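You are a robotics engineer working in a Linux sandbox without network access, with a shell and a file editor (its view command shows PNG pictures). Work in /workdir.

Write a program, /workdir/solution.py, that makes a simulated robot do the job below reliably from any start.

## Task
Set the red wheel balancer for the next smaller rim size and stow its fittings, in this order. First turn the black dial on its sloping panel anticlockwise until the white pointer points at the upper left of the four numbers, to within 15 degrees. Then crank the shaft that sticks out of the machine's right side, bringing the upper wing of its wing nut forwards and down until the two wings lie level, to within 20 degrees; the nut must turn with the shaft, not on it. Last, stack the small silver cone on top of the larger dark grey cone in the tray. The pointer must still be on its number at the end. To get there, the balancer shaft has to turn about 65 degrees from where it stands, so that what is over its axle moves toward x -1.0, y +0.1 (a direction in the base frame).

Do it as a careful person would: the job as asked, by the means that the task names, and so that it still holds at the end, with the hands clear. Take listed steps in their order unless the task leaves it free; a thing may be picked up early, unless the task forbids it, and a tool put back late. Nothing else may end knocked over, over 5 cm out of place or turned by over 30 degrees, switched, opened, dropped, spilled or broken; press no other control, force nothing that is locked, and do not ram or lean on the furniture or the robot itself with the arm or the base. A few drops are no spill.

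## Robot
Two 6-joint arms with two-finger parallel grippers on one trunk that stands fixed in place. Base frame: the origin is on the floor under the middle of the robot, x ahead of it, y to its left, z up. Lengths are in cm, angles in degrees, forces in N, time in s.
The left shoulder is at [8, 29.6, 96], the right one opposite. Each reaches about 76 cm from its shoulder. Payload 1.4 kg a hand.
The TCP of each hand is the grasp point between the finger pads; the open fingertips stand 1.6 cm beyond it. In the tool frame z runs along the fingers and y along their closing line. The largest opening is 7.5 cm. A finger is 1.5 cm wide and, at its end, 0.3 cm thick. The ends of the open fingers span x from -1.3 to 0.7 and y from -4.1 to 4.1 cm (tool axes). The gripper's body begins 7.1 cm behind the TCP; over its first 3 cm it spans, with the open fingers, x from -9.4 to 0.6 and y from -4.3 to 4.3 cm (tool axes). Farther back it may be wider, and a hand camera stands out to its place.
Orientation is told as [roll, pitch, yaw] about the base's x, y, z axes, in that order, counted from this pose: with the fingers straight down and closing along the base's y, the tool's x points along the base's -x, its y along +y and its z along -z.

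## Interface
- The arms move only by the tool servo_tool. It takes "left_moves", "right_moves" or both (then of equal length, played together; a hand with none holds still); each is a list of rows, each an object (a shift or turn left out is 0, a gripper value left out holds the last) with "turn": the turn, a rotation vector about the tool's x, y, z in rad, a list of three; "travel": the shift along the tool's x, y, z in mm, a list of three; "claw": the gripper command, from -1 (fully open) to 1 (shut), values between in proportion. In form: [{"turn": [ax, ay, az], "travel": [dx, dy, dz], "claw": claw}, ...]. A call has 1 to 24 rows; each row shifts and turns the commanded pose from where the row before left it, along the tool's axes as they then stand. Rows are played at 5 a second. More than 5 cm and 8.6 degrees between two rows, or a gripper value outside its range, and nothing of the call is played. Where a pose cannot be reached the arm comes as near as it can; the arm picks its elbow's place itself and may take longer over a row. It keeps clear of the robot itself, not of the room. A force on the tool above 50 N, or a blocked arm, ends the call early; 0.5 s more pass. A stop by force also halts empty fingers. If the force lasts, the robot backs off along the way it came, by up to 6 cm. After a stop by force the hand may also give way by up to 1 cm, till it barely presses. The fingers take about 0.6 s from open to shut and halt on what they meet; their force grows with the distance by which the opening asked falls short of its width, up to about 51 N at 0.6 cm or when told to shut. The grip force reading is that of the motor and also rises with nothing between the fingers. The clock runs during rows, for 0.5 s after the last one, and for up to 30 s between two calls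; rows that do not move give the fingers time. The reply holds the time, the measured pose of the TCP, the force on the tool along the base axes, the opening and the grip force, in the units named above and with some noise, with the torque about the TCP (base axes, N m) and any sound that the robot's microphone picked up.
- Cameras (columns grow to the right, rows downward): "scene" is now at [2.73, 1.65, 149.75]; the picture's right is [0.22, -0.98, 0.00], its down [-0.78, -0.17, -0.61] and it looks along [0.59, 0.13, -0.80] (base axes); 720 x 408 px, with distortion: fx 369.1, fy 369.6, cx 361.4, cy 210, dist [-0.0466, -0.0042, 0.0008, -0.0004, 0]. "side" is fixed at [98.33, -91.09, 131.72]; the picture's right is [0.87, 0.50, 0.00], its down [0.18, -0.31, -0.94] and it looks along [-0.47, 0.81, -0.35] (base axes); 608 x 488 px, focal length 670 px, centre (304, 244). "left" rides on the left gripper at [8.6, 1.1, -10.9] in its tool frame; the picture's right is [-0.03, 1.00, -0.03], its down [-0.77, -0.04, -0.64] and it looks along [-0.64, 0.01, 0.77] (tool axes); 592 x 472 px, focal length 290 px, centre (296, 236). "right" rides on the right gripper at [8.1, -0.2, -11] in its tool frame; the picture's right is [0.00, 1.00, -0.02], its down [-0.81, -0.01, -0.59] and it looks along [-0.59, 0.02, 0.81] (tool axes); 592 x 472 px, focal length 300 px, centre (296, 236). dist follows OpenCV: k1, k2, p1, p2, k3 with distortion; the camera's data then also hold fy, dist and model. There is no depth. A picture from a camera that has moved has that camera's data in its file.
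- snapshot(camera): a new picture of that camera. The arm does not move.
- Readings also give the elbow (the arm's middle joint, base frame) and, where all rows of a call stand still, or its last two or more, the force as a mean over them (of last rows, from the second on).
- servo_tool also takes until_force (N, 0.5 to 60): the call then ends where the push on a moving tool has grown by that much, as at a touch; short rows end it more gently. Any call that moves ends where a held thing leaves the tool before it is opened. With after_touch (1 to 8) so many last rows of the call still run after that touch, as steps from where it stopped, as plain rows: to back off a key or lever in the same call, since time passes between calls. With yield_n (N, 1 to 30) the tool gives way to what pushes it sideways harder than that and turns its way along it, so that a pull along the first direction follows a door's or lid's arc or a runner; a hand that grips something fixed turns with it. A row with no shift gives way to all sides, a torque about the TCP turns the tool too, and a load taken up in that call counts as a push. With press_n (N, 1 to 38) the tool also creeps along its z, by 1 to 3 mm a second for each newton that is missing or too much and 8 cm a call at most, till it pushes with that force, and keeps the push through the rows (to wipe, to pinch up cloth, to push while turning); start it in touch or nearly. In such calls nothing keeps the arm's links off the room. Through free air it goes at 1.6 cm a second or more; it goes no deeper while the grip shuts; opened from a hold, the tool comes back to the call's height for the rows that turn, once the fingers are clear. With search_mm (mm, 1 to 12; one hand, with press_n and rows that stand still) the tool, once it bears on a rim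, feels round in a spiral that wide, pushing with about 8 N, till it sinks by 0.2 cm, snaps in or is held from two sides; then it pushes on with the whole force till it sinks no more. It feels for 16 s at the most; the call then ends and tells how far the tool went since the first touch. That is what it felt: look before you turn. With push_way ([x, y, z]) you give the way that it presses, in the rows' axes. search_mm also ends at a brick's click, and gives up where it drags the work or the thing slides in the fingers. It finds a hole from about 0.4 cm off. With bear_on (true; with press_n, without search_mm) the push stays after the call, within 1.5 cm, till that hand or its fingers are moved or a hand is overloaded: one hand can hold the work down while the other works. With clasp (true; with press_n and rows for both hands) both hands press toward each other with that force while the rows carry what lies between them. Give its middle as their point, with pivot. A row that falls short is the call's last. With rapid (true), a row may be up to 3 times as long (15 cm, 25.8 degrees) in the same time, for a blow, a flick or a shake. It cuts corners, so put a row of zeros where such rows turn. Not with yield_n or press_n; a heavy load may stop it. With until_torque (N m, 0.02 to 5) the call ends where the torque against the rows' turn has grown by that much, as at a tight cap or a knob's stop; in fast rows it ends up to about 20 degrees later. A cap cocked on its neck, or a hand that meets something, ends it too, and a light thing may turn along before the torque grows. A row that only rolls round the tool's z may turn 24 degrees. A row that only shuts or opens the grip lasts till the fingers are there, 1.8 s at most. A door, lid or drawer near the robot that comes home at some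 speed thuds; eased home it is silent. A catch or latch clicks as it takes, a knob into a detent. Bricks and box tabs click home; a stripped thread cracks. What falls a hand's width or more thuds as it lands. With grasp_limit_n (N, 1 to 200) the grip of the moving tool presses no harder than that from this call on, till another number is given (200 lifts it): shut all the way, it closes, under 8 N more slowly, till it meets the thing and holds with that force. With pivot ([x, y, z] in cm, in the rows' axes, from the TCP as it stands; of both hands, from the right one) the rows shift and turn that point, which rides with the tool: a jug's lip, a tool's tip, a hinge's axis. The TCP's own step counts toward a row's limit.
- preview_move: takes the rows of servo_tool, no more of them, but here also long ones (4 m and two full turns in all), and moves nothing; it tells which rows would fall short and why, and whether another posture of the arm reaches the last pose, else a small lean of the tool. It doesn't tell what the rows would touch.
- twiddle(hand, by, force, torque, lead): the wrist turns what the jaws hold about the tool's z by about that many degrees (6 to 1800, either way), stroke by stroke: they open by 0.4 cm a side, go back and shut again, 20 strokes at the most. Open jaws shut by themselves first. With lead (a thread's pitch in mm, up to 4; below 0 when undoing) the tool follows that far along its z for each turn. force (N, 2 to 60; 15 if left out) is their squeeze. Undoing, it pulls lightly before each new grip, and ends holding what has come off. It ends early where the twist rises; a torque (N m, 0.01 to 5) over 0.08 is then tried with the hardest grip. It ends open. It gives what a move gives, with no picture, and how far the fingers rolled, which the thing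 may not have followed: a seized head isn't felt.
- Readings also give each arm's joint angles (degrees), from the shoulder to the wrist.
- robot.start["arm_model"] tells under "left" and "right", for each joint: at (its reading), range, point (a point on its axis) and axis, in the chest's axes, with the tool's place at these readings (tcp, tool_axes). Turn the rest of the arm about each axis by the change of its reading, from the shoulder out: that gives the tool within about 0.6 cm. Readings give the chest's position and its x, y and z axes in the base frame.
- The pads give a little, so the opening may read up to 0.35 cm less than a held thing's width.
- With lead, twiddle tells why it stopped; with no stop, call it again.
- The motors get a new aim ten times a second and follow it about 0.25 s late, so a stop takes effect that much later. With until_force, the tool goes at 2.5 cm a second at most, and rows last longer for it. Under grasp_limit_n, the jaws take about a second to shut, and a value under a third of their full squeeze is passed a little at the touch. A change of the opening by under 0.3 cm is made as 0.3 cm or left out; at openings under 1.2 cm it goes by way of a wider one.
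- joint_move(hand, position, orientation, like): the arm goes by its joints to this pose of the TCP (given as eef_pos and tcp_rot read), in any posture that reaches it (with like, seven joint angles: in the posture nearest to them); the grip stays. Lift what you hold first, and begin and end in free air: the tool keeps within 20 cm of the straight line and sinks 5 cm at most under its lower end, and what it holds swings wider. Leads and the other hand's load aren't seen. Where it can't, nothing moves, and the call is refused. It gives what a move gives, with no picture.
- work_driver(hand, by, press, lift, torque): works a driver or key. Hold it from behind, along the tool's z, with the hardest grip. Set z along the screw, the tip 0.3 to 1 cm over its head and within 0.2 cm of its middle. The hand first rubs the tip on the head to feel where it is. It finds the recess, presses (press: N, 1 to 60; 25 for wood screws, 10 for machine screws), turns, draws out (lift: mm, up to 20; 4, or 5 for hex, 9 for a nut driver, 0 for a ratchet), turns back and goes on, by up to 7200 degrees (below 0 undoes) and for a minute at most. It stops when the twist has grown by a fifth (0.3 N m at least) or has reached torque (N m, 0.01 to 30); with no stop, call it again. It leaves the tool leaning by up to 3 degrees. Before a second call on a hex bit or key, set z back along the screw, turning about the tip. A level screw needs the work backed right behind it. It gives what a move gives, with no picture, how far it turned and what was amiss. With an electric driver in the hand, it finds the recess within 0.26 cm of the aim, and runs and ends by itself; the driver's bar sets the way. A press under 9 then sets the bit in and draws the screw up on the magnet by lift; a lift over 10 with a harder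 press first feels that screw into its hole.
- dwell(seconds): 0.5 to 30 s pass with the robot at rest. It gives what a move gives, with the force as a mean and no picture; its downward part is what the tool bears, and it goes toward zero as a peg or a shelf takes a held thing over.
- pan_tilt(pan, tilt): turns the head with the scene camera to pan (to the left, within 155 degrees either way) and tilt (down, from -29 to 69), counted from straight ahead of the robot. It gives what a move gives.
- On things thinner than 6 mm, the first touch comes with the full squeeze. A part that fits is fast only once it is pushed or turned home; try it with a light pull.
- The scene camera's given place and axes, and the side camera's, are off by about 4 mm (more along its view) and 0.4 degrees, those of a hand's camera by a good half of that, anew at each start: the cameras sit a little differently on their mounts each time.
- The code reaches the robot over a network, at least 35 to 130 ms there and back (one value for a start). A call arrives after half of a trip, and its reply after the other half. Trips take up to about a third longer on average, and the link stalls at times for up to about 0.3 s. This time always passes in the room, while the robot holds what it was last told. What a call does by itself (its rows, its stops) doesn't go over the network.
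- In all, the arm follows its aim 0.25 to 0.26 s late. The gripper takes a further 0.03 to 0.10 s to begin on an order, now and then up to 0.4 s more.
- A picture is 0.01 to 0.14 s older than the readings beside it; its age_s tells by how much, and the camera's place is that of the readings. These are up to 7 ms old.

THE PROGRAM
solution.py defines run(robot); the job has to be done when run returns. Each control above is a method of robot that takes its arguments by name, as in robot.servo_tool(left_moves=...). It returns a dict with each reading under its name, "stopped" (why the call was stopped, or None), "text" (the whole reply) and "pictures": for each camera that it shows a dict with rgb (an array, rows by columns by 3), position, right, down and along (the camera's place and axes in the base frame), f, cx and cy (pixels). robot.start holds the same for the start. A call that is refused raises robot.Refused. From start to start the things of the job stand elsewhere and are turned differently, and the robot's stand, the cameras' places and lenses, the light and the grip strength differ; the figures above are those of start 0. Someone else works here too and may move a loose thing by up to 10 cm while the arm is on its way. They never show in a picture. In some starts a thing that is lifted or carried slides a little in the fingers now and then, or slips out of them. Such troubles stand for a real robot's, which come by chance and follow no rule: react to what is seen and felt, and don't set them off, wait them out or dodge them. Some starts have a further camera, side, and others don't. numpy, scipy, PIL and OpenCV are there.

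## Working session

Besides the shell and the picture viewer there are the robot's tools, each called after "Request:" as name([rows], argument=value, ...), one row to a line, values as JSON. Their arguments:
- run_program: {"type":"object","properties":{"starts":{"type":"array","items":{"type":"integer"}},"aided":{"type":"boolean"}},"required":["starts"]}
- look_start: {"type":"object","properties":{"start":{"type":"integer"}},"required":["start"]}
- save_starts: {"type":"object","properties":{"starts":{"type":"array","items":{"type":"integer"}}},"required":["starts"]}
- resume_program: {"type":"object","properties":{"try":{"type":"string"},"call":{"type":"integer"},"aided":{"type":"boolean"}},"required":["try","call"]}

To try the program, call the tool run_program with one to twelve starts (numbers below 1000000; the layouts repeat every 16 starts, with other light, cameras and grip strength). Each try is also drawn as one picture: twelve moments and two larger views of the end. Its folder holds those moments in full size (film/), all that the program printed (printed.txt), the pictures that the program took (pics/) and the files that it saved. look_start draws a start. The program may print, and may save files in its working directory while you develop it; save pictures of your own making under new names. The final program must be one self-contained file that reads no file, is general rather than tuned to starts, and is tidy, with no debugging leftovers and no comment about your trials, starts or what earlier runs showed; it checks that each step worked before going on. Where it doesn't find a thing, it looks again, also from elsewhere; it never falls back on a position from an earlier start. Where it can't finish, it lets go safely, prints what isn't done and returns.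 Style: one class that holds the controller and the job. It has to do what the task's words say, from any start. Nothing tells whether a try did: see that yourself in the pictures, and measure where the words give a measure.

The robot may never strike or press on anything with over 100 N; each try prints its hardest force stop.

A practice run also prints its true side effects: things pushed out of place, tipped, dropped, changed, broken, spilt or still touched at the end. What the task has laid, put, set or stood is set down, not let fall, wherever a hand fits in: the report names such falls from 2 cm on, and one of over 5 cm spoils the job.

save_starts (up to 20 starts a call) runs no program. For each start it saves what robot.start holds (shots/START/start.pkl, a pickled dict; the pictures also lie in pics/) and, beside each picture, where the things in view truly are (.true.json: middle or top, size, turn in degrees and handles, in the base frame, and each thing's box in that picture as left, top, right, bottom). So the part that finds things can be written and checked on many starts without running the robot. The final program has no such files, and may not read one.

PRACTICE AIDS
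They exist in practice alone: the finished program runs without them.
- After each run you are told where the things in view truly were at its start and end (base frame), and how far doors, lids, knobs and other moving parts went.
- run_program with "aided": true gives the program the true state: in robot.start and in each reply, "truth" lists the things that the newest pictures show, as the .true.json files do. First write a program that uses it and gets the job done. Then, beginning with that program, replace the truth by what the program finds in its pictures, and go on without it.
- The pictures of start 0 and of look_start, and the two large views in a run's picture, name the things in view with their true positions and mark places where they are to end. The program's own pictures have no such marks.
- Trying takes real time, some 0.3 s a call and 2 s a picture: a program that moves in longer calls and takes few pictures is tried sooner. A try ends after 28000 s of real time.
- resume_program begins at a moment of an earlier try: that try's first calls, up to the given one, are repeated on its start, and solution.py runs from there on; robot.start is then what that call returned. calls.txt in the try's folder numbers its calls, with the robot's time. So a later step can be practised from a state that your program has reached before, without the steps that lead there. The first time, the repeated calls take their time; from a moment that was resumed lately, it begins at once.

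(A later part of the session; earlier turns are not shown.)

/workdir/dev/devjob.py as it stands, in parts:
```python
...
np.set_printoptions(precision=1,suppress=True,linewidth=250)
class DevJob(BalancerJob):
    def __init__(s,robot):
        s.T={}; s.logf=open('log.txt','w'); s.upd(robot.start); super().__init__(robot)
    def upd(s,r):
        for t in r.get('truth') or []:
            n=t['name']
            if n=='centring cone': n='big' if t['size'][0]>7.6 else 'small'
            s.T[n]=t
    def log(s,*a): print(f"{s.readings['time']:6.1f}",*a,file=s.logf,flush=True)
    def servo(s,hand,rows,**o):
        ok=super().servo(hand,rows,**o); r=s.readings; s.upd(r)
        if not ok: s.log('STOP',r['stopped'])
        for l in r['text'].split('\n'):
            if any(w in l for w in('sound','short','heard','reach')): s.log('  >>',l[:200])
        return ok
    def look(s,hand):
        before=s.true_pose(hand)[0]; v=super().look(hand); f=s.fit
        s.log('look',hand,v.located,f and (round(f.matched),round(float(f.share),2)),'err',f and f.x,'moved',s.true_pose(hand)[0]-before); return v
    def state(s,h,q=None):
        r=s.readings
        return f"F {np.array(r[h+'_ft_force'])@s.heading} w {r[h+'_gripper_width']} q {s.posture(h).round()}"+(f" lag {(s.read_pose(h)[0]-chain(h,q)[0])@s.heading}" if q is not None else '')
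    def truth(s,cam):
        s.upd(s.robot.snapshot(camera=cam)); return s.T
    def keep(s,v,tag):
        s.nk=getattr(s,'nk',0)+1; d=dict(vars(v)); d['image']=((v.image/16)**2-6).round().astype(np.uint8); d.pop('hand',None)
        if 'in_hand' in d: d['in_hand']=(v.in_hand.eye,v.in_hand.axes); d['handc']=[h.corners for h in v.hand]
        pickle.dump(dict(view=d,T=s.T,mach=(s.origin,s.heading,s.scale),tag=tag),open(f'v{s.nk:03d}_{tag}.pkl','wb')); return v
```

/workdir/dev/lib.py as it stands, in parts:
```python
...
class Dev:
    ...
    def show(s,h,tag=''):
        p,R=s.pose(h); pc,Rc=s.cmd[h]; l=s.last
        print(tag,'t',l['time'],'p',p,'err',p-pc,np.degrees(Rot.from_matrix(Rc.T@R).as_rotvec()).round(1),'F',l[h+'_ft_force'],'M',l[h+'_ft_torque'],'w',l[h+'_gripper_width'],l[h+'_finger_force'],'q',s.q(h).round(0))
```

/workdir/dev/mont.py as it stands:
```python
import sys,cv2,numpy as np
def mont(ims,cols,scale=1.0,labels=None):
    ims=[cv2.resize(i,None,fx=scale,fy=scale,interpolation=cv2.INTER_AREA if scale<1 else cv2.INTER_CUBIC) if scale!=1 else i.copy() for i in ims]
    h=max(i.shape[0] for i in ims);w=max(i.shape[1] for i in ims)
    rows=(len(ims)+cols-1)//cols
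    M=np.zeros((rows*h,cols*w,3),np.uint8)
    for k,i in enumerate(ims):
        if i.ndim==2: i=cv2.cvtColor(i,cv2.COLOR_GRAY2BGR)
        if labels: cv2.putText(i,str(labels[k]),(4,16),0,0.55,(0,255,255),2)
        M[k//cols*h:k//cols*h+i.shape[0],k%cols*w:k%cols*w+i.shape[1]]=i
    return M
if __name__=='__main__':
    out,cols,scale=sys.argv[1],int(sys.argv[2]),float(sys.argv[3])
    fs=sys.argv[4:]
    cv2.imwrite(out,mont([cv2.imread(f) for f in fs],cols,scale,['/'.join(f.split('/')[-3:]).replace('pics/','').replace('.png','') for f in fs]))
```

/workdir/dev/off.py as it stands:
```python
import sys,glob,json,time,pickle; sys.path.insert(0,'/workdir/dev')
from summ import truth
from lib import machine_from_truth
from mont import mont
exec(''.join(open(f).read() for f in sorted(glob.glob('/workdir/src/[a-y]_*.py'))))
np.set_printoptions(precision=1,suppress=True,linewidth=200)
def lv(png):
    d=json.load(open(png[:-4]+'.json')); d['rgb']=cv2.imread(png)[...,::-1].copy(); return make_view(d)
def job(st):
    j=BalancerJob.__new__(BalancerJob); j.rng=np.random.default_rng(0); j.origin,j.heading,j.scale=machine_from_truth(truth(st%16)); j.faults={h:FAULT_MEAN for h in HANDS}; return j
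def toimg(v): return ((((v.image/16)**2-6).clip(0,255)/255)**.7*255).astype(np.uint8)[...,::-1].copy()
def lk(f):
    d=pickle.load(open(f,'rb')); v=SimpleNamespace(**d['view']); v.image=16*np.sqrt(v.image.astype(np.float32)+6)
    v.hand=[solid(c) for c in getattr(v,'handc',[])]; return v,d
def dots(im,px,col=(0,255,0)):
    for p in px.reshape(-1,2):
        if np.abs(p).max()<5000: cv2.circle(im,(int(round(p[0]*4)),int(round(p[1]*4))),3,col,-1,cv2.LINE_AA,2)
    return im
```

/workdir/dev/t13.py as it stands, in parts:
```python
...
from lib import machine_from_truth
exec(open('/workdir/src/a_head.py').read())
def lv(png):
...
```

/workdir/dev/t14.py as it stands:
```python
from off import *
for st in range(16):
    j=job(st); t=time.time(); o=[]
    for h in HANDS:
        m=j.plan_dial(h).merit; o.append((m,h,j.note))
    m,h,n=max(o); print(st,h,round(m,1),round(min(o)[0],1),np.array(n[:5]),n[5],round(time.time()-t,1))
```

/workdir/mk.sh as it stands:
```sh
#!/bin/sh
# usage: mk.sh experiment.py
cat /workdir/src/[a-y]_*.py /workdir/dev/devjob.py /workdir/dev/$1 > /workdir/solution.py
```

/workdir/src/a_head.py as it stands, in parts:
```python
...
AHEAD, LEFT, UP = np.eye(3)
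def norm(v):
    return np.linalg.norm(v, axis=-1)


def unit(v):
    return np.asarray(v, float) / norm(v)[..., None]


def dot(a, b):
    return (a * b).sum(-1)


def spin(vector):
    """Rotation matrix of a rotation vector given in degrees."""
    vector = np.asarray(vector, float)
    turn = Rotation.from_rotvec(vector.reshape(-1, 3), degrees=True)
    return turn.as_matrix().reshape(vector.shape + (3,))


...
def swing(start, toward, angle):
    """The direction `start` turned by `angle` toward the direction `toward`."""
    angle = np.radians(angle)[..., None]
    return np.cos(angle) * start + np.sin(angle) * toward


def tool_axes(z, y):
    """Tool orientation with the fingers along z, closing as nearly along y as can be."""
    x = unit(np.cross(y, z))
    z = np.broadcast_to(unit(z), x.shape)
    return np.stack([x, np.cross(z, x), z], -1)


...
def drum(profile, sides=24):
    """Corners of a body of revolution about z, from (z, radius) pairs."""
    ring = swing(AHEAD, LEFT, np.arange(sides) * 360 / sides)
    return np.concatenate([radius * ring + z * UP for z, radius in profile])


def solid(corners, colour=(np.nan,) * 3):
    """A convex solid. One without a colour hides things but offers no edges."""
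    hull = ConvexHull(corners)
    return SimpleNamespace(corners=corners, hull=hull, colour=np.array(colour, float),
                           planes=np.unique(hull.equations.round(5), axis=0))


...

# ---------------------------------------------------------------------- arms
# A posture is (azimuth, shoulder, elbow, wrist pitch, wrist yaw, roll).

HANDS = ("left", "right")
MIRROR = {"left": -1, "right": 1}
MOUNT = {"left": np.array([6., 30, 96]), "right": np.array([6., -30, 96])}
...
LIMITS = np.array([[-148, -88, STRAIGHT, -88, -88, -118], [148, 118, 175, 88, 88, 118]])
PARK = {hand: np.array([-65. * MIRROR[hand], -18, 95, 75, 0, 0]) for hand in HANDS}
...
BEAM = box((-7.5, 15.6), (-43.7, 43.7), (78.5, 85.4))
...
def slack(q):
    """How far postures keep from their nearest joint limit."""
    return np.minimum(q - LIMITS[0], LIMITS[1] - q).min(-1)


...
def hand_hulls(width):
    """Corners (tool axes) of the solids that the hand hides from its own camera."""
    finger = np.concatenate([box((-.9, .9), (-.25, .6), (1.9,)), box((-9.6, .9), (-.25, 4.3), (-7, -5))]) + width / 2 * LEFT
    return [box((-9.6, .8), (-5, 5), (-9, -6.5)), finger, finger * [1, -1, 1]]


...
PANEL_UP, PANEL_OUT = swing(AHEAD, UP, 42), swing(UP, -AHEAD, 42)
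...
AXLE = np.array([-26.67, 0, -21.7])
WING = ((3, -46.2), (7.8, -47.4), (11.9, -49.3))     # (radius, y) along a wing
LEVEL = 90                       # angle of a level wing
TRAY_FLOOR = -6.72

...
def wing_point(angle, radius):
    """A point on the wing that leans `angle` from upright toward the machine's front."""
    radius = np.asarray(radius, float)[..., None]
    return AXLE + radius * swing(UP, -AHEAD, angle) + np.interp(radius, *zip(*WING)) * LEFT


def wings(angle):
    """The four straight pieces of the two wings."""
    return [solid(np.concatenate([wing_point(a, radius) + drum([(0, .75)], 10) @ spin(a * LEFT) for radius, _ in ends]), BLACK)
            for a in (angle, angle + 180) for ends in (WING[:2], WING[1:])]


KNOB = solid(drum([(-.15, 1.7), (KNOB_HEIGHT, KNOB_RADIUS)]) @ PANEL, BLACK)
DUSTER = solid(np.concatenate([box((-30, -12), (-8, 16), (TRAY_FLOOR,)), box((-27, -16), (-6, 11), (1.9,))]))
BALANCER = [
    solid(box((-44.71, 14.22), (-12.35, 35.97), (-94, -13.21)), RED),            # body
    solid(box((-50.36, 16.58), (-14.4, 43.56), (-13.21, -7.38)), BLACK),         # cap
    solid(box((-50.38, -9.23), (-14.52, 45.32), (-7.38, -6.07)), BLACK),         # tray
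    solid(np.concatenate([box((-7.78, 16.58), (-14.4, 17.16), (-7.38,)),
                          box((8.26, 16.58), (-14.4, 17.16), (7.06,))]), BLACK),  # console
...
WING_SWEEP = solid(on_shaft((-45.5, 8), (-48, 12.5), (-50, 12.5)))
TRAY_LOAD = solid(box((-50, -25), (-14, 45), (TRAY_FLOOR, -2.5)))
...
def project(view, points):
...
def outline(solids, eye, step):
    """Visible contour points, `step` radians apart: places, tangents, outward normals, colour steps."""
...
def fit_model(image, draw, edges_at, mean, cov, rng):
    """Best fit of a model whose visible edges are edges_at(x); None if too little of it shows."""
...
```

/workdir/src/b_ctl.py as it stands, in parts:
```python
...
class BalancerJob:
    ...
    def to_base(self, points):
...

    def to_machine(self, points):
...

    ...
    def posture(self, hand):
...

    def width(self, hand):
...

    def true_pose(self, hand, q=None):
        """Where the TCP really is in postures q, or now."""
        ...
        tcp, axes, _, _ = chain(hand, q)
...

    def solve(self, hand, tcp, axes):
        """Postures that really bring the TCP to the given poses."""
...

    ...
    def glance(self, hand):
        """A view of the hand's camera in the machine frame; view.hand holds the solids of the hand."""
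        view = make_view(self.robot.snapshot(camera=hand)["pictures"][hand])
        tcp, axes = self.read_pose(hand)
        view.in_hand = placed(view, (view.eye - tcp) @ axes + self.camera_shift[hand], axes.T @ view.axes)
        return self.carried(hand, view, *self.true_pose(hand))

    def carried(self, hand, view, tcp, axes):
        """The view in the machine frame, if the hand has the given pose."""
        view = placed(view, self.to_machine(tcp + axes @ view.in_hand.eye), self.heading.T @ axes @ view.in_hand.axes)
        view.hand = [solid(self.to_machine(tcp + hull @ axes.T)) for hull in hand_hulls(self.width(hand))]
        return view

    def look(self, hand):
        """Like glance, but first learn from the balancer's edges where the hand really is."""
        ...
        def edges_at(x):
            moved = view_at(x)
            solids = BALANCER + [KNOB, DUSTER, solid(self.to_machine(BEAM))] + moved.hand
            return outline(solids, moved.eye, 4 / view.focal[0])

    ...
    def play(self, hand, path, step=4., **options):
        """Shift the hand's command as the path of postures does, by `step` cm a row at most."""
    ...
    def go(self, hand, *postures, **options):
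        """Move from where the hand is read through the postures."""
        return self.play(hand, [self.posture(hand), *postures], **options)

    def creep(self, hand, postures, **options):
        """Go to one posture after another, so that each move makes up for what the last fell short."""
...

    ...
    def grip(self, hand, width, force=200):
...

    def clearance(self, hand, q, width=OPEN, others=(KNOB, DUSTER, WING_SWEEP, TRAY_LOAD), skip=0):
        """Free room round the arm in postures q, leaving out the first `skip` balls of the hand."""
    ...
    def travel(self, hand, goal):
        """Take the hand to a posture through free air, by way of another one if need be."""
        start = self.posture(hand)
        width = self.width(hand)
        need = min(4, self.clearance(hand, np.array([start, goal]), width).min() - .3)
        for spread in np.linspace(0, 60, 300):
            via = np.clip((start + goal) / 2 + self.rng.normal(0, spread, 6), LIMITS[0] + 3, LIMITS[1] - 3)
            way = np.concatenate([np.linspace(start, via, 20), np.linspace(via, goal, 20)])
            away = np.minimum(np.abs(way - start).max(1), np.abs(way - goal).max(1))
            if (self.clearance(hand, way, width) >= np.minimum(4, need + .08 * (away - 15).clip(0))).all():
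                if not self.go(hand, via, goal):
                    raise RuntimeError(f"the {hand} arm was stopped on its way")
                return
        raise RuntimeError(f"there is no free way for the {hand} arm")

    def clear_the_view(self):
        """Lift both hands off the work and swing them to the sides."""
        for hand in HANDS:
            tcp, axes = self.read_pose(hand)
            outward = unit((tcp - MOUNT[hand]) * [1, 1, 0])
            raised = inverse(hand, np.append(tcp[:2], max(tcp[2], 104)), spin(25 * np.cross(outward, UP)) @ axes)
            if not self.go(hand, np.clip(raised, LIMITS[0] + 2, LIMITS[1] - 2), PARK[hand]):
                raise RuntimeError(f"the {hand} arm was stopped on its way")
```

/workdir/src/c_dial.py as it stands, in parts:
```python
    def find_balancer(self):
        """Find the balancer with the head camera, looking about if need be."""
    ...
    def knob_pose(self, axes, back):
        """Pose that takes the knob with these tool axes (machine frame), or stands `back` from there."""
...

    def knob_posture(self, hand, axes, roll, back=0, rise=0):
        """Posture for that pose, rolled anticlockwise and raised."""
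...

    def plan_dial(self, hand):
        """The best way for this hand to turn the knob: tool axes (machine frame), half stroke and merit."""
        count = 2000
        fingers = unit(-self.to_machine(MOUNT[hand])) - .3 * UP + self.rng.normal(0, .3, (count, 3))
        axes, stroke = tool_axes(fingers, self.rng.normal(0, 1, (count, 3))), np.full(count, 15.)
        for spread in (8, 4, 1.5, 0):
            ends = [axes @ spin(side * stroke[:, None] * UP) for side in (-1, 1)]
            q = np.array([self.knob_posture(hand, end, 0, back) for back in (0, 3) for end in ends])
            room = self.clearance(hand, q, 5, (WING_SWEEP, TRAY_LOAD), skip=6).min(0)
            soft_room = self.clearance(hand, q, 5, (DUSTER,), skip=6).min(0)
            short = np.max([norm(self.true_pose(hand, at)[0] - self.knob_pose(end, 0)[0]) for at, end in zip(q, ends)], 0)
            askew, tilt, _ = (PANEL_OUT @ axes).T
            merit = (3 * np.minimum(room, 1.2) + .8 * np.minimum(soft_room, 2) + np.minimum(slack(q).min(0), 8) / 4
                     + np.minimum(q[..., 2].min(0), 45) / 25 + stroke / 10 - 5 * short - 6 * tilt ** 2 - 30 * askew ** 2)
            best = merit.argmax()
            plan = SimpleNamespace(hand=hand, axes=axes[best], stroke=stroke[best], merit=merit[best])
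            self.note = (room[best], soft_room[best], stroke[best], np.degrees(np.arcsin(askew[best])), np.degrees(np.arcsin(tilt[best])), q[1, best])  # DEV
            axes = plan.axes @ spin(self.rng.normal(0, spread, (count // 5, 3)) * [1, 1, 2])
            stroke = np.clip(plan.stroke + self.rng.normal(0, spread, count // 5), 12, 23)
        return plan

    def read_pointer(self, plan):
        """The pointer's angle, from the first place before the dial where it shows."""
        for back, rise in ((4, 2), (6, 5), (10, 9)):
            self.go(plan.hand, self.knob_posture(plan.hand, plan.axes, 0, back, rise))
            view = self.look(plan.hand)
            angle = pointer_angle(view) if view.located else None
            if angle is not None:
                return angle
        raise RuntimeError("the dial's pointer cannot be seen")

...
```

View /workdir/view/m1.png

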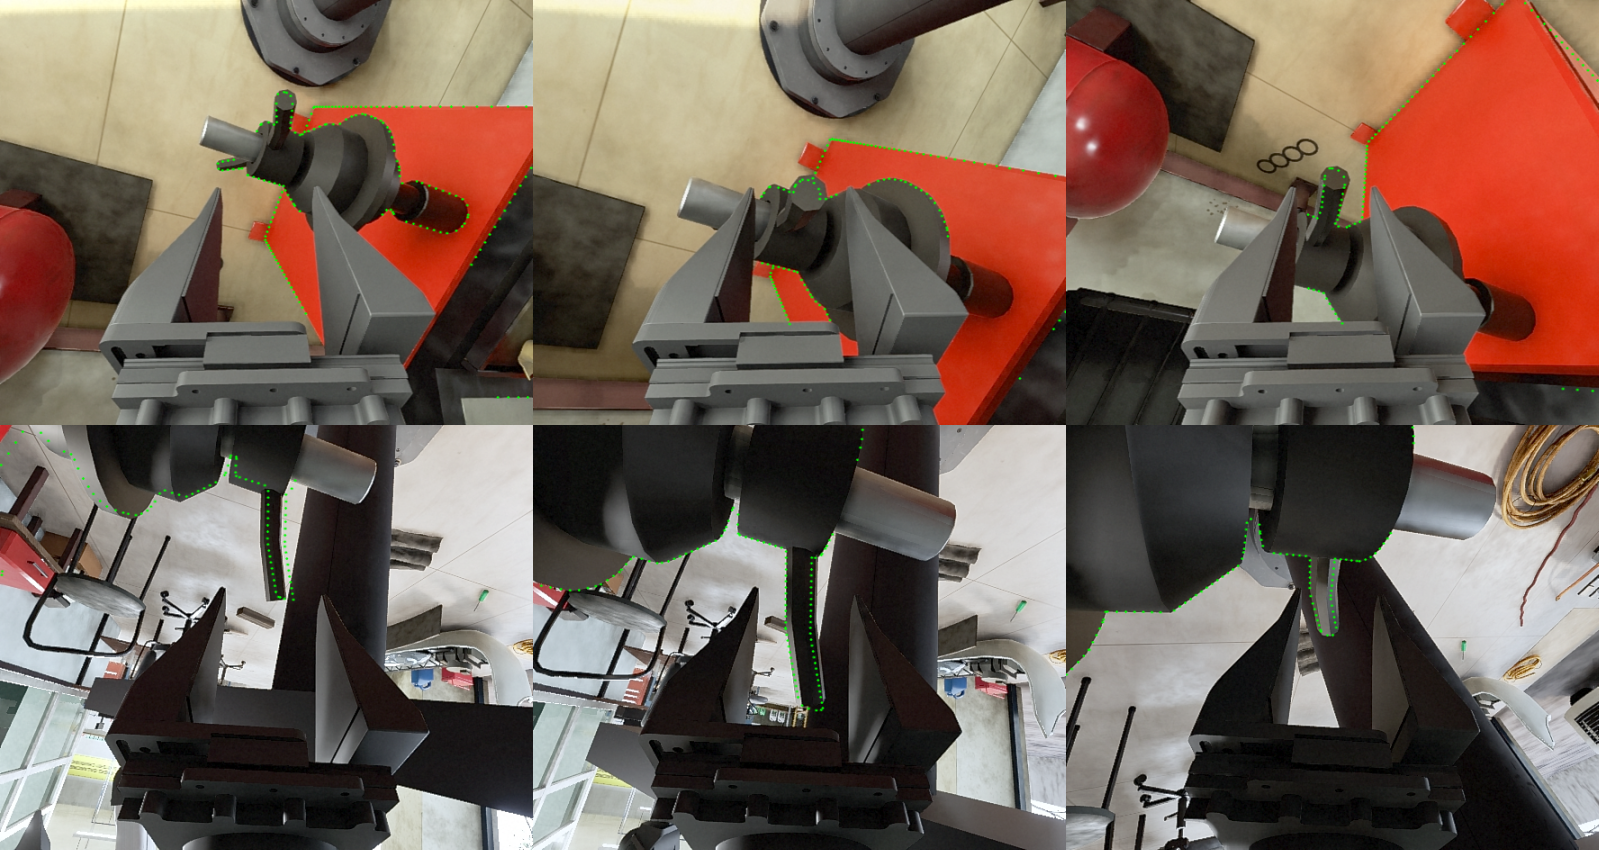

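```bash
cd /workdir && cat >> src/a_head.py <<'E'


def wing_angle(view, guess, rng):
    """Angle of the wing that stands near `guess`; None if the wings don't show."""
    def draw(x, points):
        return project(view, AXLE + points @ spin(x * LEFT))

    def edges_at(x):
        edges = outline(BALANCER + wings(x[0]) + view.robot, view.eye, 2 / view.focal[0])
        edges[0] -= AXLE
        return edges[:, (edges[0, :, 1] < -44) & (norm(edges[0, :, ::2]) > 4)] @ spin(-x[0] * LEFT)

    fit = fit_model(view.image, draw, edges_at, np.array([float(guess)]), np.array([[20. ** 2]]), rng)
    print('wing', fit and (fit.x, round(fit.matched), round(fit.share, 2), fit.information ** -.5), file=open('log.txt', 'a'))  # DEV
    return fit.x[0] if fit and fit.matched > 20 and fit.share > .3 else None
E
python - <<'E'
s=open('/workdir/src/b_ctl.py').read()
s=s.replace('view.hand holds the solids of the hand."""','view.robot holds the solids in its way."""')
s=s.replace('''        view.hand = [solid(self.to_machine(tcp + hull @ axes.T)) for hull in hand_hulls(self.width(hand))]
''','''        hulls = [BEAM] + [tcp + hull @ axes.T for hull in hand_hulls(self.width(hand))]
        view.robot = [solid(self.to_machine(hull)) for hull in hulls]
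''')
s=s.replace('''            solids = BALANCER + [KNOB, DUSTER, solid(self.to_machine(BEAM))] + moved.hand
            return outline(solids, moved.eye''','''            return outline(BALANCER + [KNOB, DUSTER] + moved.robot, moved.eye''')
open('/workdir/src/b_ctl.py','w').write(s)
s=open('/workdir/dev/devjob.py').read()
s=s.replace("d.pop('hand',None)","d.pop('robot',None)").replace("v.hand]","v.robot]").replace("open('log.txt','w')","open('log.txt','a')")
open('/workdir/dev/devjob.py','w').write(s)
s=open('/workdir/dev/off.py').read().replace("v.hand=","v.robot=")
open('/workdir/dev/off.py','w').write(s)
s=open('/workdir/src/a_head.py').read()
s=s.replace("LEVEL = 90                       # angle of a level wing\n","WING_AT_REST, LEVEL = 25, 90     # angles of the upper wing\nWING_AT_HAND = np.array([-1.3, 0, 2])   # where the shut fingers push it, in tool axes\n")
s=s.replace("drum([(0, .75)], 10)","drum([(0, .85)], 10)")
open('/workdir/src/a_head.py','w').write(s)
E
cat > src/d_crank.py <<'E'

    # The shaft. It turns lightly, so the right hand's shut fingers push the wing
    # round; a grip would not fit between the nut and the robot's beam.

    def wing_axes(self, plan, angle):
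        return spin(plan.rate * (angle - LEVEL)) @ plan.axes

    def wing_posture(self, plan, angle, back=0):
        """Posture that touches the wing at this angle, or stands `back` from there."""
        axes = self.heading @ self.wing_axes(plan, angle)
        return self.solve("right", self.to_base(wing_point(angle, plan.radius)) - axes @ (WING_AT_HAND + back * UP), axes)

    def plan_crank(self):
        """Where to push the wing, the tool axes (machine frame) when it lies level, and how they turn on the way."""
        count = 2000
        plans = SimpleNamespace(radius=self.rng.uniform(7, 9.5, count), rate=self.rng.normal(0, .15, (count, 3)) - .2 * LEFT,
                                axes=tool_axes(self.rng.normal(0, .35, (count, 3)) - UP, self.rng.normal(0, 1, (count, 3))))
        stations = [(WING_AT_REST, 7), (WING_AT_REST - 10, 0), ((WING_AT_REST + LEVEL) / 2, 0), (LEVEL, 0), (LEVEL, 7)]
        for spread in (1, 1, .7, .5, .3, .2, 0):
            room, spare, awkward = np.inf, np.inf, 0
            for angle, back in stations:
                q = self.wing_posture(plans, angle, back)
                x, _, z = np.moveaxis(self.wing_axes(plans, angle), -1, 0)
                rod = unit(wing_point(angle, plans.radius + 1) - wing_point(angle, plans.radius - 1))
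                room = np.minimum(room, self.clearance("right", q, 0, wings(angle)[2:] + [TRAY_LOAD, DUSTER], skip=4))
                spare = np.minimum(spare, slack(q))
                # The fingers should lie across the wing and push end on, with the camera facing the machine.
                awkward += 1.2 * dot(x, rod) ** 2 - unit(z - .3 * x) @ swing(-AHEAD, -UP, angle) + .5 * x @ LEFT
            merit = np.minimum(room, 2.5) + np.minimum(room, 4) + np.minimum(spare, 10) / 3 + plans.radius / 4 - awkward
            plan = SimpleNamespace(**{name: values[merit.argmax()] for name, values in vars(plans).items()})
            self.note = (merit.max(), room[merit.argmax()], spare[merit.argmax()], awkward[merit.argmax()])  # DEV
            noise = self.rng.normal(0, spread, (count // 5, 7))
            plans = SimpleNamespace(radius=np.clip(plan.radius + noise[:, 0], 7, 9.5), rate=plan.rate + .15 * noise[:, 1:4],
                                    axes=plan.axes @ spin(10 * noise[:, 4:]))
        return plan

    def read_wing(self, plan, guess):
        """The upper wing's angle, from the first place behind it where it shows."""
        for back in (6, 9, 13):
            self.go("right", self.wing_posture(plan, guess, back), step=1.5)
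            view = self.look("right")
            self.keep(view, 'wing')  # DEV
            angle = wing_angle(view, guess, self.rng) if view.located else None
            self.log('wing', angle, self.T and (self.T['balancer shaft']['now'], self.T['balancer wing nut']['now']))  # DEV
            if angle is not None:
                return angle
        raise RuntimeError("the wing nut cannot be seen")

    def crank_shaft(self):
        self.grip("right", 0, 10)
        self.travel("right", self.wing_posture(self.plan_crank(), WING_AT_REST + 15, 12))
        self.look("right")
        plan = self.plan_crank()
        self.log('plan', np.array(self.note), plan.radius)  # DEV
        angle, aim = self.read_wing(plan, WING_AT_REST), LEVEL - 2
        for _ in range(4):
            if angle > LEVEL - 10:
                break
            self.creep("right", [self.wing_posture(plan, angle - 10, back) for back in (4, 2, .8)])
            for leg in np.array_split(np.linspace(angle - 8, aim, 3 + int((aim - angle) / 6)), 2):
                self.look("right")
                self.creep("right", [self.wing_posture(plan, a) for a in leg], step=.5, until_force=25)
                self.log('  leg', leg[-1], self.T and self.T['balancer shaft']['now'], self.state('right', self.wing_posture(plan, leg[-1])))  # DEV
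            angle = self.read_wing(plan, aim)
            aim += min(LEVEL - angle, 8)
        self.go("right", self.wing_posture(plan, LEVEL, 14))
        self.travel("right", PARK["right"])
        if abs(angle - LEVEL) > 17:
            raise RuntimeError("the wings do not come level")
E
cat > dev/t16.py <<'E'
from off import *
for st in range(16):
    j=job(st); t=time.time(); p=j.plan_crank(); n=j.note
    Q=np.array([j.wing_posture(p,*a) for a in ((40,12),(25,13),(90,14))])
    print(st,np.array(n[:4]),round(p.radius,1),'z',j.wing_axes(p,25)[:,2],p.axes[:,2],'x',p.axes[:,0],j.wing_posture(p,25).round(),j.wing_posture(p,90).round(),slack(Q),j.clearance('right',Q,0))
E
python dev/t16.py
```

```text
0 [18.8  4.4 10.1 -6.6] 9.5 z [-0.4 -0.1 -0.9] [ 0.2 -0.1 -1. ] x [ 0.4 -0.9  0.1] [  14.   51.   86.   63.    3. -102.] [ 25.  43. 137.  -9.  -9. -86.] [16.5 -5.2 36.4] [7.3 8.8 6.5]
1 [18.4  4.4 10.6 -6.2] 9.4 z [-0.2 -0.  -1. ] [ 0.1  0.1 -1. ] x [ 0.4 -0.9 -0. ] [  13.   55.   73.   63.    1. -107.] [  13.   46.  119.    7.    3. -102.] [12.1 -5.2 15.2] [7.6 9.2 5.5]
2 [18.1  4.1 10.7 -5.9] 9.5 z [-0.   0.1 -1. ] [ 0.1 -0.1 -1. ] x [ 0.4 -0.9  0.1] [  15.   44.   71.   63.    7. -105.] [ 23.  39. 104.  30.  -6. -95.] [ 9.4 -6.  25.2] [7.6 9.4 5.2]
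3 [15.5  1.9 11.8 -6.5] 7.7 z [-0.5 -0.1 -0.8] [-0.4 -0.2 -0.9] x [ 0.5 -0.9 -0.1] [ -1.  22. 129.  59.  13. -86.] [ 14.  25. 146.  29.  12. -69.] [ 5.6 -1.8 20.5] [3.8 5.8 1.6]
4 [15.7  2.  11.9 -6.5] 7.5 z [-0.5 -0.1 -0.8] [-0.4 -0.1 -0.9] x [ 0.5 -0.9 -0.1] [ -8.  23. 128.  59.  12. -87.] [  6.  25. 147.  28.  10. -74.] [ 5.9 -1.7 21.3] [3.7 5.6 1.4]
5 [17.8  4.7 10.  -5.6] 9.5 z [-0.1 -0.1 -1. ] [-0.  0. -1.] x [ 0.1 -1.  -0. ] [ -10.   46.   77.   62.   -5. -108.] [ -14.   42.  109.   29.    1. -108.] [ 8.8 -4.8  9.9] [7.6 9.5 4.3]
6 [18.3  5.  10.9 -6.1] 9.5 z [-0.1  0.1 -1. ] [ 0.2 -0.  -1. ] x [ 0.4 -0.9  0.1] [   1.   39.   84.   62.    4. -106.] [   7.   29.  133.    4.   -4. -102.] [12.6 -4.4 18.5] [7.6 9.3 6.2]
7 [17.8  3.1 10.7 -6.7] 8.6 z [-0.6 -0.  -0.8] [-0.3 -0.1 -1. ] x [ 0.5 -0.9 -0.1] [  8.  22. 123.  60.  23. -77.] [ 29.  23. 142.  26.  14. -53.] [ 5.9 -3.2 24.6] [4.5 6.4 1.3]
8 [15.8  2.  10.2 -6.5] 7.7 z [-0.6 -0.  -0.8] [-0.4 -0.2 -0.9] x [ 0.5 -0.8 -0.1] [ -4.  22. 128.  61.  22. -72.] [ 19.  22. 145.  31.  14. -62.] [ 4.1 -3.5 19.2] [3.5 5.5 1.6]
9 [19.1  4.  27.7 -6.9] 9.5 z [-0.7 -0.1 -0.7] [ 0.  -0.2 -1. ] x [ 0.6 -0.8  0.2] [ 26.  51. 105.  43.  45. -41.] [ 59.  58.  99.  32.   0. -16.] [25.4 12.9 31.6] [5.1 5.7 5.2]
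10 [18.4  4.6 10.9 -6.1] 9.5 z [-0.1  0.1 -1. ] [ 0.2 -0.1 -1. ] x [ 0.4 -0.9  0.2] [  16.   67.   56.   63.   10. -105.] [ 27.  58. 103.   8. -11. -97.] [13.7 -8.1 25.3] [7.9 9.3 6.8]
11 [17.7  4.  10.  -5.6] 9.5 z [ 0.1  0.1 -1. ] [ 0.1 -0.  -1. ] x [ 0.3 -0.9  0.1] [   5.   54.   56.   64.    8. -107.] [   9.   50.   86.   40.   -3. -106.] [  7.7 -11.7  12.5] [8.1 9.6 4.9]
12 [18.   4.4 10.4 -5.8] 9.5 z [-0.1  0.  -1. ] [-0.1 -0.  -1. ] x [ 0.2 -1.  -0. ] [  -2.   45.   76.   63.    1. -107.] [  -2.   42.  104.   36.   -0. -105.] [ 6.5 -5.7 13.3] [7.5 9.5 3.8]
13 [18.1  4.2 11.4 -5.9] 9.5 z [-0.   0.1 -1. ] [ 0.2 -0.1 -1. ] x [ 0.5 -0.9  0.2] [  10.   66.   49.   63.    9. -104.] [  18.   59.   91.   22.  -10. -105.] [12.6 -8.1 16.4] [8.1 9.6 6.2]
14 [10.5  1.6 10.1 -1.7] 9.4 z [-0.1  0.5 -0.8] [-0.3  0.8 -0.6] x [-0.1  0.6  0.8] [-99.  25. 124.  61.  15.  56.] [-105.   60.  110.   62.   11.   14.] [-1.2 -3.5 -6.4] [5.3 7.7 8. ]
15 [18.8  4.3 10.3 -6.6] 9.5 z [-0.3 -0.1 -0.9] [ 0.1 -0.  -1. ] x [ 0.4 -0.9  0.1] [   5.   52.   84.   63.    0. -107.] [  9.  43. 134.  -5.  -2. -99.] [13.1 -5.1 20. ] [7.2 8.9 5.9]
```

```bash
cd /workdir && python - <<'E'
s=open('src/a_head.py').read()
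s=s.replace('''

# ---------------------------------------------------------------------- arms
''','''

def optimise(merit, mean, spread, rng):
    """The parameters with the highest merit, and that merit, by a random search that narrows down."""
    best = np.array([mean], float)
    for share, count, keep in ((1, 2000, 16), (.35, 600, 8), (.25, 400, 4), (.15, 300, 2), (.08, 300, 2), (.04, 200, 1)):
        tries = np.concatenate([best, rng.normal(rng.choice(best, count), share * np.array(spread))])
        merits = merit(tries)
        best = tries[np.argsort(-merits)[:keep]]
    return best[0], merits.max()


# ---------------------------------------------------------------------- arms
''')
open('src/a_head.py','w').write(s)

s=open('src/b_ctl.py').read()
s=s.replace("return self.play(hand, [self.posture(hand), *postures], **options)","return self.play(hand, [self.posture(hand), *np.clip(postures, *LIMITS)], **options)")
s=s.replace('''        start = self.posture(hand)
        width''','''        start, goal = self.posture(hand), np.clip(goal, *LIMITS)
        width''')
s=s.replace("self.go(hand, np.clip(raised, LIMITS[0] + 2, LIMITS[1] - 2), PARK[hand])","self.go(hand, raised, PARK[hand])")
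open('src/b_ctl.py','w').write(s)

s=open('src/c_dial.py').read()
a=s.index('    def plan_dial'); b=s.index('    def read_pointer')
s=s[:a]+'''    def plan_dial(self, hand):
        """The best way for this hand to turn the knob: tool axes (machine frame), half stroke and merit."""
        def plan(x):
            return SimpleNamespace(hand=hand, axes=tool_axes(x[..., :3], x[..., 3:6]), stroke=x[..., 6].clip(12, 23))

        def merit(x):
            axes, stroke = plan(x).axes, plan(x).stroke
            ends = [axes @ spin(side * stroke[:, None] * UP) for side in (-1, 1)]
            q = np.array([self.knob_posture(hand, end, 0, back) for back in (0, 3) for end in ends])
            room = self.clearance(hand, q, 5, (WING_SWEEP, TRAY_LOAD), skip=6).min(0)
            soft_room = self.clearance(hand, q, 5, (DUSTER,), skip=6).min(0)
            short = np.max([norm(self.true_pose(hand, at)[0] - self.knob_pose(end, 0)[0]) for at, end in zip(q, ends)], 0)
            askew, tilt, _ = (PANEL_OUT @ axes).T
            self.note = (room[0], soft_room[0], stroke[0], np.degrees(np.arcsin(askew[0])), np.degrees(np.arcsin(tilt[0])), q[1, 0])  # DEV
            return (3 * np.minimum(room, 1.2) + .8 * np.minimum(soft_room, 2) + np.minimum(slack(q).min(0), 8) / 4
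                    + np.minimum(q[..., 2].min(0), 45) / 25 + stroke / 10 - 5 * short - 6 * tilt ** 2 - 30 * askew ** 2)

        fingers = unit(-self.to_machine(MOUNT[hand])) - .3 * UP
        x, value = optimise(merit, [*fingers, 0, 0, 0, 15], [.3] * 3 + [1] * 3 + [5], self.rng)
        return SimpleNamespace(**vars(plan(x)), merit=value)

'''+s[b:]
open('src/c_dial.py','w').write(s)

s=open('src/d_crank.py').read()
a=s.index('        count = 2000'); b=s.index('    def read_wing')
s=s[:a]+'''        def plan(x):
            return SimpleNamespace(axes=tool_axes(x[..., :3], x[..., 3:6]), rate=x[..., 6:9], radius=x[..., 9].clip(7, 9.5))

        def merit(x):
            plans, room, spare, awkward = plan(x), np.inf, np.inf, 0
            for angle, back in (WING_AT_REST, 6), (WING_AT_REST - 10, 0), (55, 0), (LEVEL, 0), (LEVEL, 6):
                q = self.wing_posture(plans, angle, back)
                side, _, fingers = np.moveaxis(self.wing_axes(plans, angle), -1, 0)
                rod = unit(wing_point(angle, plans.radius + 1) - wing_point(angle, plans.radius - 1))
                room = np.minimum(room, self.clearance("right", q, 0, wings(angle)[2:] + [TRAY_LOAD, DUSTER], skip=4))
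                spare = np.minimum(spare, slack(q))
                # The fingers should lie across the wing and push end on, with the camera facing the machine.
                awkward += (1.2 * dot(side, rod) ** 2 - unit(fingers - .3 * side) @ swing(-AHEAD, -UP, angle)
                            - np.minimum(unit(fingers - .7 * side) @ LEFT, .4))
            self.note = (room[0], spare[0], awkward[0])  # DEV
            return np.minimum(room, 2.5) + np.minimum(room, 4) + np.minimum(spare, 10) / 3 + plans.radius / 4 - awkward

        return plan(optimise(merit, [0, 0, -1, 0, 0, 0, 0, -.2, 0, 8.5], [.5] * 3 + [1] * 3 + [.25] * 3 + [2], self.rng)[0])

'''+s[b:]
open('src/d_crank.py','w').write(s)
E
python dev/t14.py; python dev/t16.py
```

```text
0 left 11.2 -8.7 [ 2.   2.  23.   1.9  3.5] [-16.5  56.6  60.5  17.6  12.   85. ] 1.8
1 left 11.0 -32.1 [ 1.9  1.9 22.   0.9 -6.2] [ -3.   61.7  44.8  23.8   1.9 -57.3] 1.8
2 left 7.3 -88.3 [  2.4  -0.7  23.   -1.1 -28.5] [  5.1  65.7  33.    8.7  -4.2 -62.5] 2.0
3 right 6.3 -5.1 [ 1.2  0.  12.   8.6 22.4] [ 20.1  60.1  42.1  22.8 -33.  108.9] 1.9
4 right 6.5 -20.7 [ 1.2  0.3 12.   9.2 21.6] [ 16.3  59.9  42.5  22.5 -31.2 109.1] 1.9
5 left 6.2 -8.7 [  2.4  -0.2  12.   -0.3 -30.8] [-18.7  75.3  27.4   2.9  12.6 -78.4] 2.0
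6 left 6.5 -42.0 [  2.2  -0.6  17.5  -1.  -30.7] [ -8.6  71.6  28.9   4.6   1.3 -69. ] 1.9
7 left 1.4 0.3 [ 0.8 -3.  12.   0.6 40.9] [-25.4  79.8  27.4 -12.1 -13.  103.6] 2.0
8 right 4.7 -20.3 [ 1.2 -1.9 12.   6.  30.3] [ 20.7  61.9  43.1  12.1 -41.8 108.5] 2.0
9 left 5.9 -3.8 [ 2.1 -0.9 14.7  4.5 27.7] [-21.4  82.   34.6  -6.7 -19.1 109.3] 2.0
10 left 10.6 -53.1 [ 1.3  1.3 23.   0.9 -7. ] [  2.3  65.9  45.4  18.3  -0.6 -51.8] 2.0
11 left 6.2 -78.0 [  2.1  -0.6  16.3  -0.7 -31.9] [ -1.2  71.2  29.3   3.5   5.1 -72.1] 2.0
12 left 7.0 -34.8 [  3.    0.2  13.5  -0.1 -26.4] [-10.8  71.7  27.   11.    7.3 -76.8] 2.0
13 left 7.7 -64.1 [  2.   -0.7  23.   -0.9 -21.7] [ -1.6  75.8  30.    8.6   2.7 -60.7] 1.9
14 right 10.4 -62.6 [ 2.   2.  17.6  5.5  5.9] [ -4.1  42.1  62.6  33.8 -22.5 108.9] 2.0
15 left 10.2 -2.9 [  2.    1.1  23.    1.6 -10.2] [-12.   67.3  39.9  19.3   1.  -56.6] 1.9
0 [ 4.  10.6 -6.4] 9.5 z [-0.4  0.1 -0.9] [ 0.1 -0.1 -1. ] x [ 0.5 -0.9  0.2] [  11.   52.   85.   65.    9. -105.] [ 25.  44. 132.  -0. -10. -90.] [13.7 -7.8 32.9] [6.9 8.5 5.9]
1 [ 4.  10.4 -5.9] 9.5 z [-0.2 -0.  -1. ] [ 0.1  0.  -1. ] x [ 0.4 -0.9 -0. ] [  13.   55.   72.   64.    1. -107.] [  14.   47.  116.   12.    2. -100.] [12.5 -7.7 17.3] [7.5 9.2 5.3]
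2 [ 4.3 10.  -5.7] 9.5 z [-0.   0.2 -1. ] [ 0. -0. -1.] x [ 0.4 -0.9  0. ] [  14.   45.   68.   65.    9. -105.] [ 20.  43.  96.  40.  -2. -95.] [  4.  -11.8  22.2] [7.4 9.3 4.2]
3 [ 1.8 16.6 -6.2] 7.3 z [-0.6  0.1 -0.8] [-0.3 -0.1 -0.9] x [ 0.5 -0.9 -0. ] [-10.  21. 132.  57.  21. -92.] [ 14.  24. 147.  27.  11. -66.] [ 7.6  0.1 21.8] [3.4 5.2 1.6]
4 [ 2.  11.2 -6.3] 7.5 z [-0.6 -0.  -0.8] [-0.3 -0.1 -0.9] x [ 0.5 -0.9 -0. ] [-14.  28. 124.  63.  17. -86.] [  7.  25. 147.  27.   9. -73.] [ 4.  -4.8 21.7] [3.2 5.2 1.5]
5 [ 4.  10.6 -5.2] 9.5 z [-0.1 -0.  -1. ] [-0.1 -0.  -1. ] x [ 0.2 -1.   0. ] [ -11.   47.   76.   63.   -3. -107.] [ -12.   44.  106.   32.   -3. -108.] [ 7.1 -6.4 11.2] [7.5 9.5 4. ]
6 [ 4.  10.  -5.8] 9.5 z [-0.1  0.1 -1. ] [ 0.1 -0.  -1. ] x [ 0.5 -0.9  0.1] [  -0.   40.   82.   64.    8. -107.] [   7.   32.  122.   20.   -4. -107.] [ 8.  -7.9 12.4] [7.3 9.  4.9]
7 [ 3.2 11.9 -6.4] 9.0 z [-0.7  0.1 -0.7] [-0.3 -0.1 -0.9] x [ 0.5 -0.9 -0.1] [ -0.  25. 123.  62.  32. -81.] [ 28.  25. 141.  27.  16. -54.] [ 4.1 -5.6 23.2] [3.8 5.6 1. ]
8 [ 1.9 14.3 -6.1] 7.8 z [-0.6  0.2 -0.8] [-0.4 -0.1 -0.9] x [ 0.5 -0.9 -0.1] [-12.  18. 133.  58.  29. -89.] [ 18.  22. 145.  31.  15. -62.] [ 5.3 -2.2 18.9] [3.  4.8 1.3]
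9 [ 3.9 30.7 -6.6] 9.5 z [-0.7 -0.1 -0.7] [-0.1 -0.  -1. ] x [ 0.6 -0.8 -0.1] [ 29.  49. 106.  41.  40. -44.] [ 55.  50. 115.  13.   7. -22.] [29.4 15.8 50.2] [5.3 6.9 4.1]
10 [ 4.1 10.7 -5.9] 9.5 z [-0.1  0.  -1. ] [ 0.1 -0.  -1. ] x [ 0.4 -0.9  0.1] [  19.   68.   53.   65.    3. -107.] [ 23.  60.  94.  21.  -2. -99.] [ 12.7 -11.7  19.9] [7.9 9.5 5.6]
11 [ 4.4 10.1 -5. ] 9.5 z [ 0.1  0.1 -1. ] [ 0.2 -0.  -1. ] x [ 0.2 -1.   0.1] [   5.   54.   55.   64.    8. -107.] [   9.   45.   96.   27.   -1. -100.] [ 11.2 -12.   18. ] [8.2 9.5 5.9]
12 [ 4.8 10.2 -5.4] 9.5 z [-0.1 -0.  -1. ] [-0.1  0.  -1. ] x [ 0.3 -1.  -0.1] [  -2.   45.   75.   64.   -1. -108.] [  -3.   43.  102.   38.    2. -108.] [ 4.5 -8.1  9.6] [7.5 9.5 3.6]
13 [ 4.7 10.1 -5.5] 9.5 z [-0. -0. -1.] [ 0.1  0.1 -1. ] x [ 0.4 -0.9 -0. ] [  13.   67.   49.   64.   -0. -107.] [  12.   57.   90.   24.    4. -104.] [11.3 -8.3 12.7] [8.2 9.9 5.7]
14 [ 2.2 10.8 -4.3] 7.0 z [-0.   0.8 -0.6] [-0.   0.9 -0.5] x [0.4 0.5 0.8] [-104.   40.  120.   64.   24.   68.] [-111.   65.  109.   64.   21.   35.] [-3.2 -5.9 -8.1] [6.  6.4 7.9]
15 [ 4.2 10.2 -6.1] 9.5 z [-0.4  0.1 -0.9] [ 0.  -0.1 -1. ] x [ 0.5 -0.8  0.1] [   0.   53.   83.   64.   10. -105.] [  11.   45.  128.    6.   -7. -107.] [10.8 -6.9 14.5] [6.9 8.5 5.1]<string>:29: RuntimeWarning: invalid value encountered in divide
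<string>:29: RuntimeWarning: invalid value encountered in divide
```

```bash
cd /workdir && sed -i 's/\[\*fingers, 0, 0, 0, 15\], \[.3\] \* 3 + \[1\] \* 3/[*fingers, *LEFT, 15], [.3] * 3 + [9] * 3/' src/c_dial.py && sed -i 's/\[0, 0, -1, 0, 0, 0, 0, -.2, 0, 8.5\], \[.5\] \* 3 + \[1\] \* 3/[*-UP, *LEFT, *-.2 * LEFT, 8.5], [.5] * 3 + [9] * 3/' src/d_crank.py && cat > dev/x2.py <<'E'
def run(robot):
    j=DevJob(robot); j.clear_the_view(); j.find_balancer(); j.crank_shaft()
E
python - <<'E'
s=open('/workdir/dev/devjob.py').read()
s=s.replace("class DevJob(BalancerJob):\n    def __init__(s,robot):\n","""class Spy:
    def __init__(s,r,j): s.r=r; s.j=j
    def __getattr__(s,n): return getattr(s.r,n)
    def snapshot(s,**k):
        r=s.r.snapshot(**k); s.j.upd(r); return r
class DevJob(BalancerJob):
    def __init__(s,robot):
        robot=Spy(robot,s)
""")
open('/workdir/dev/devjob.py','w').write(s)
E
./mk.sh x2.py
```

```text
(no output)
```

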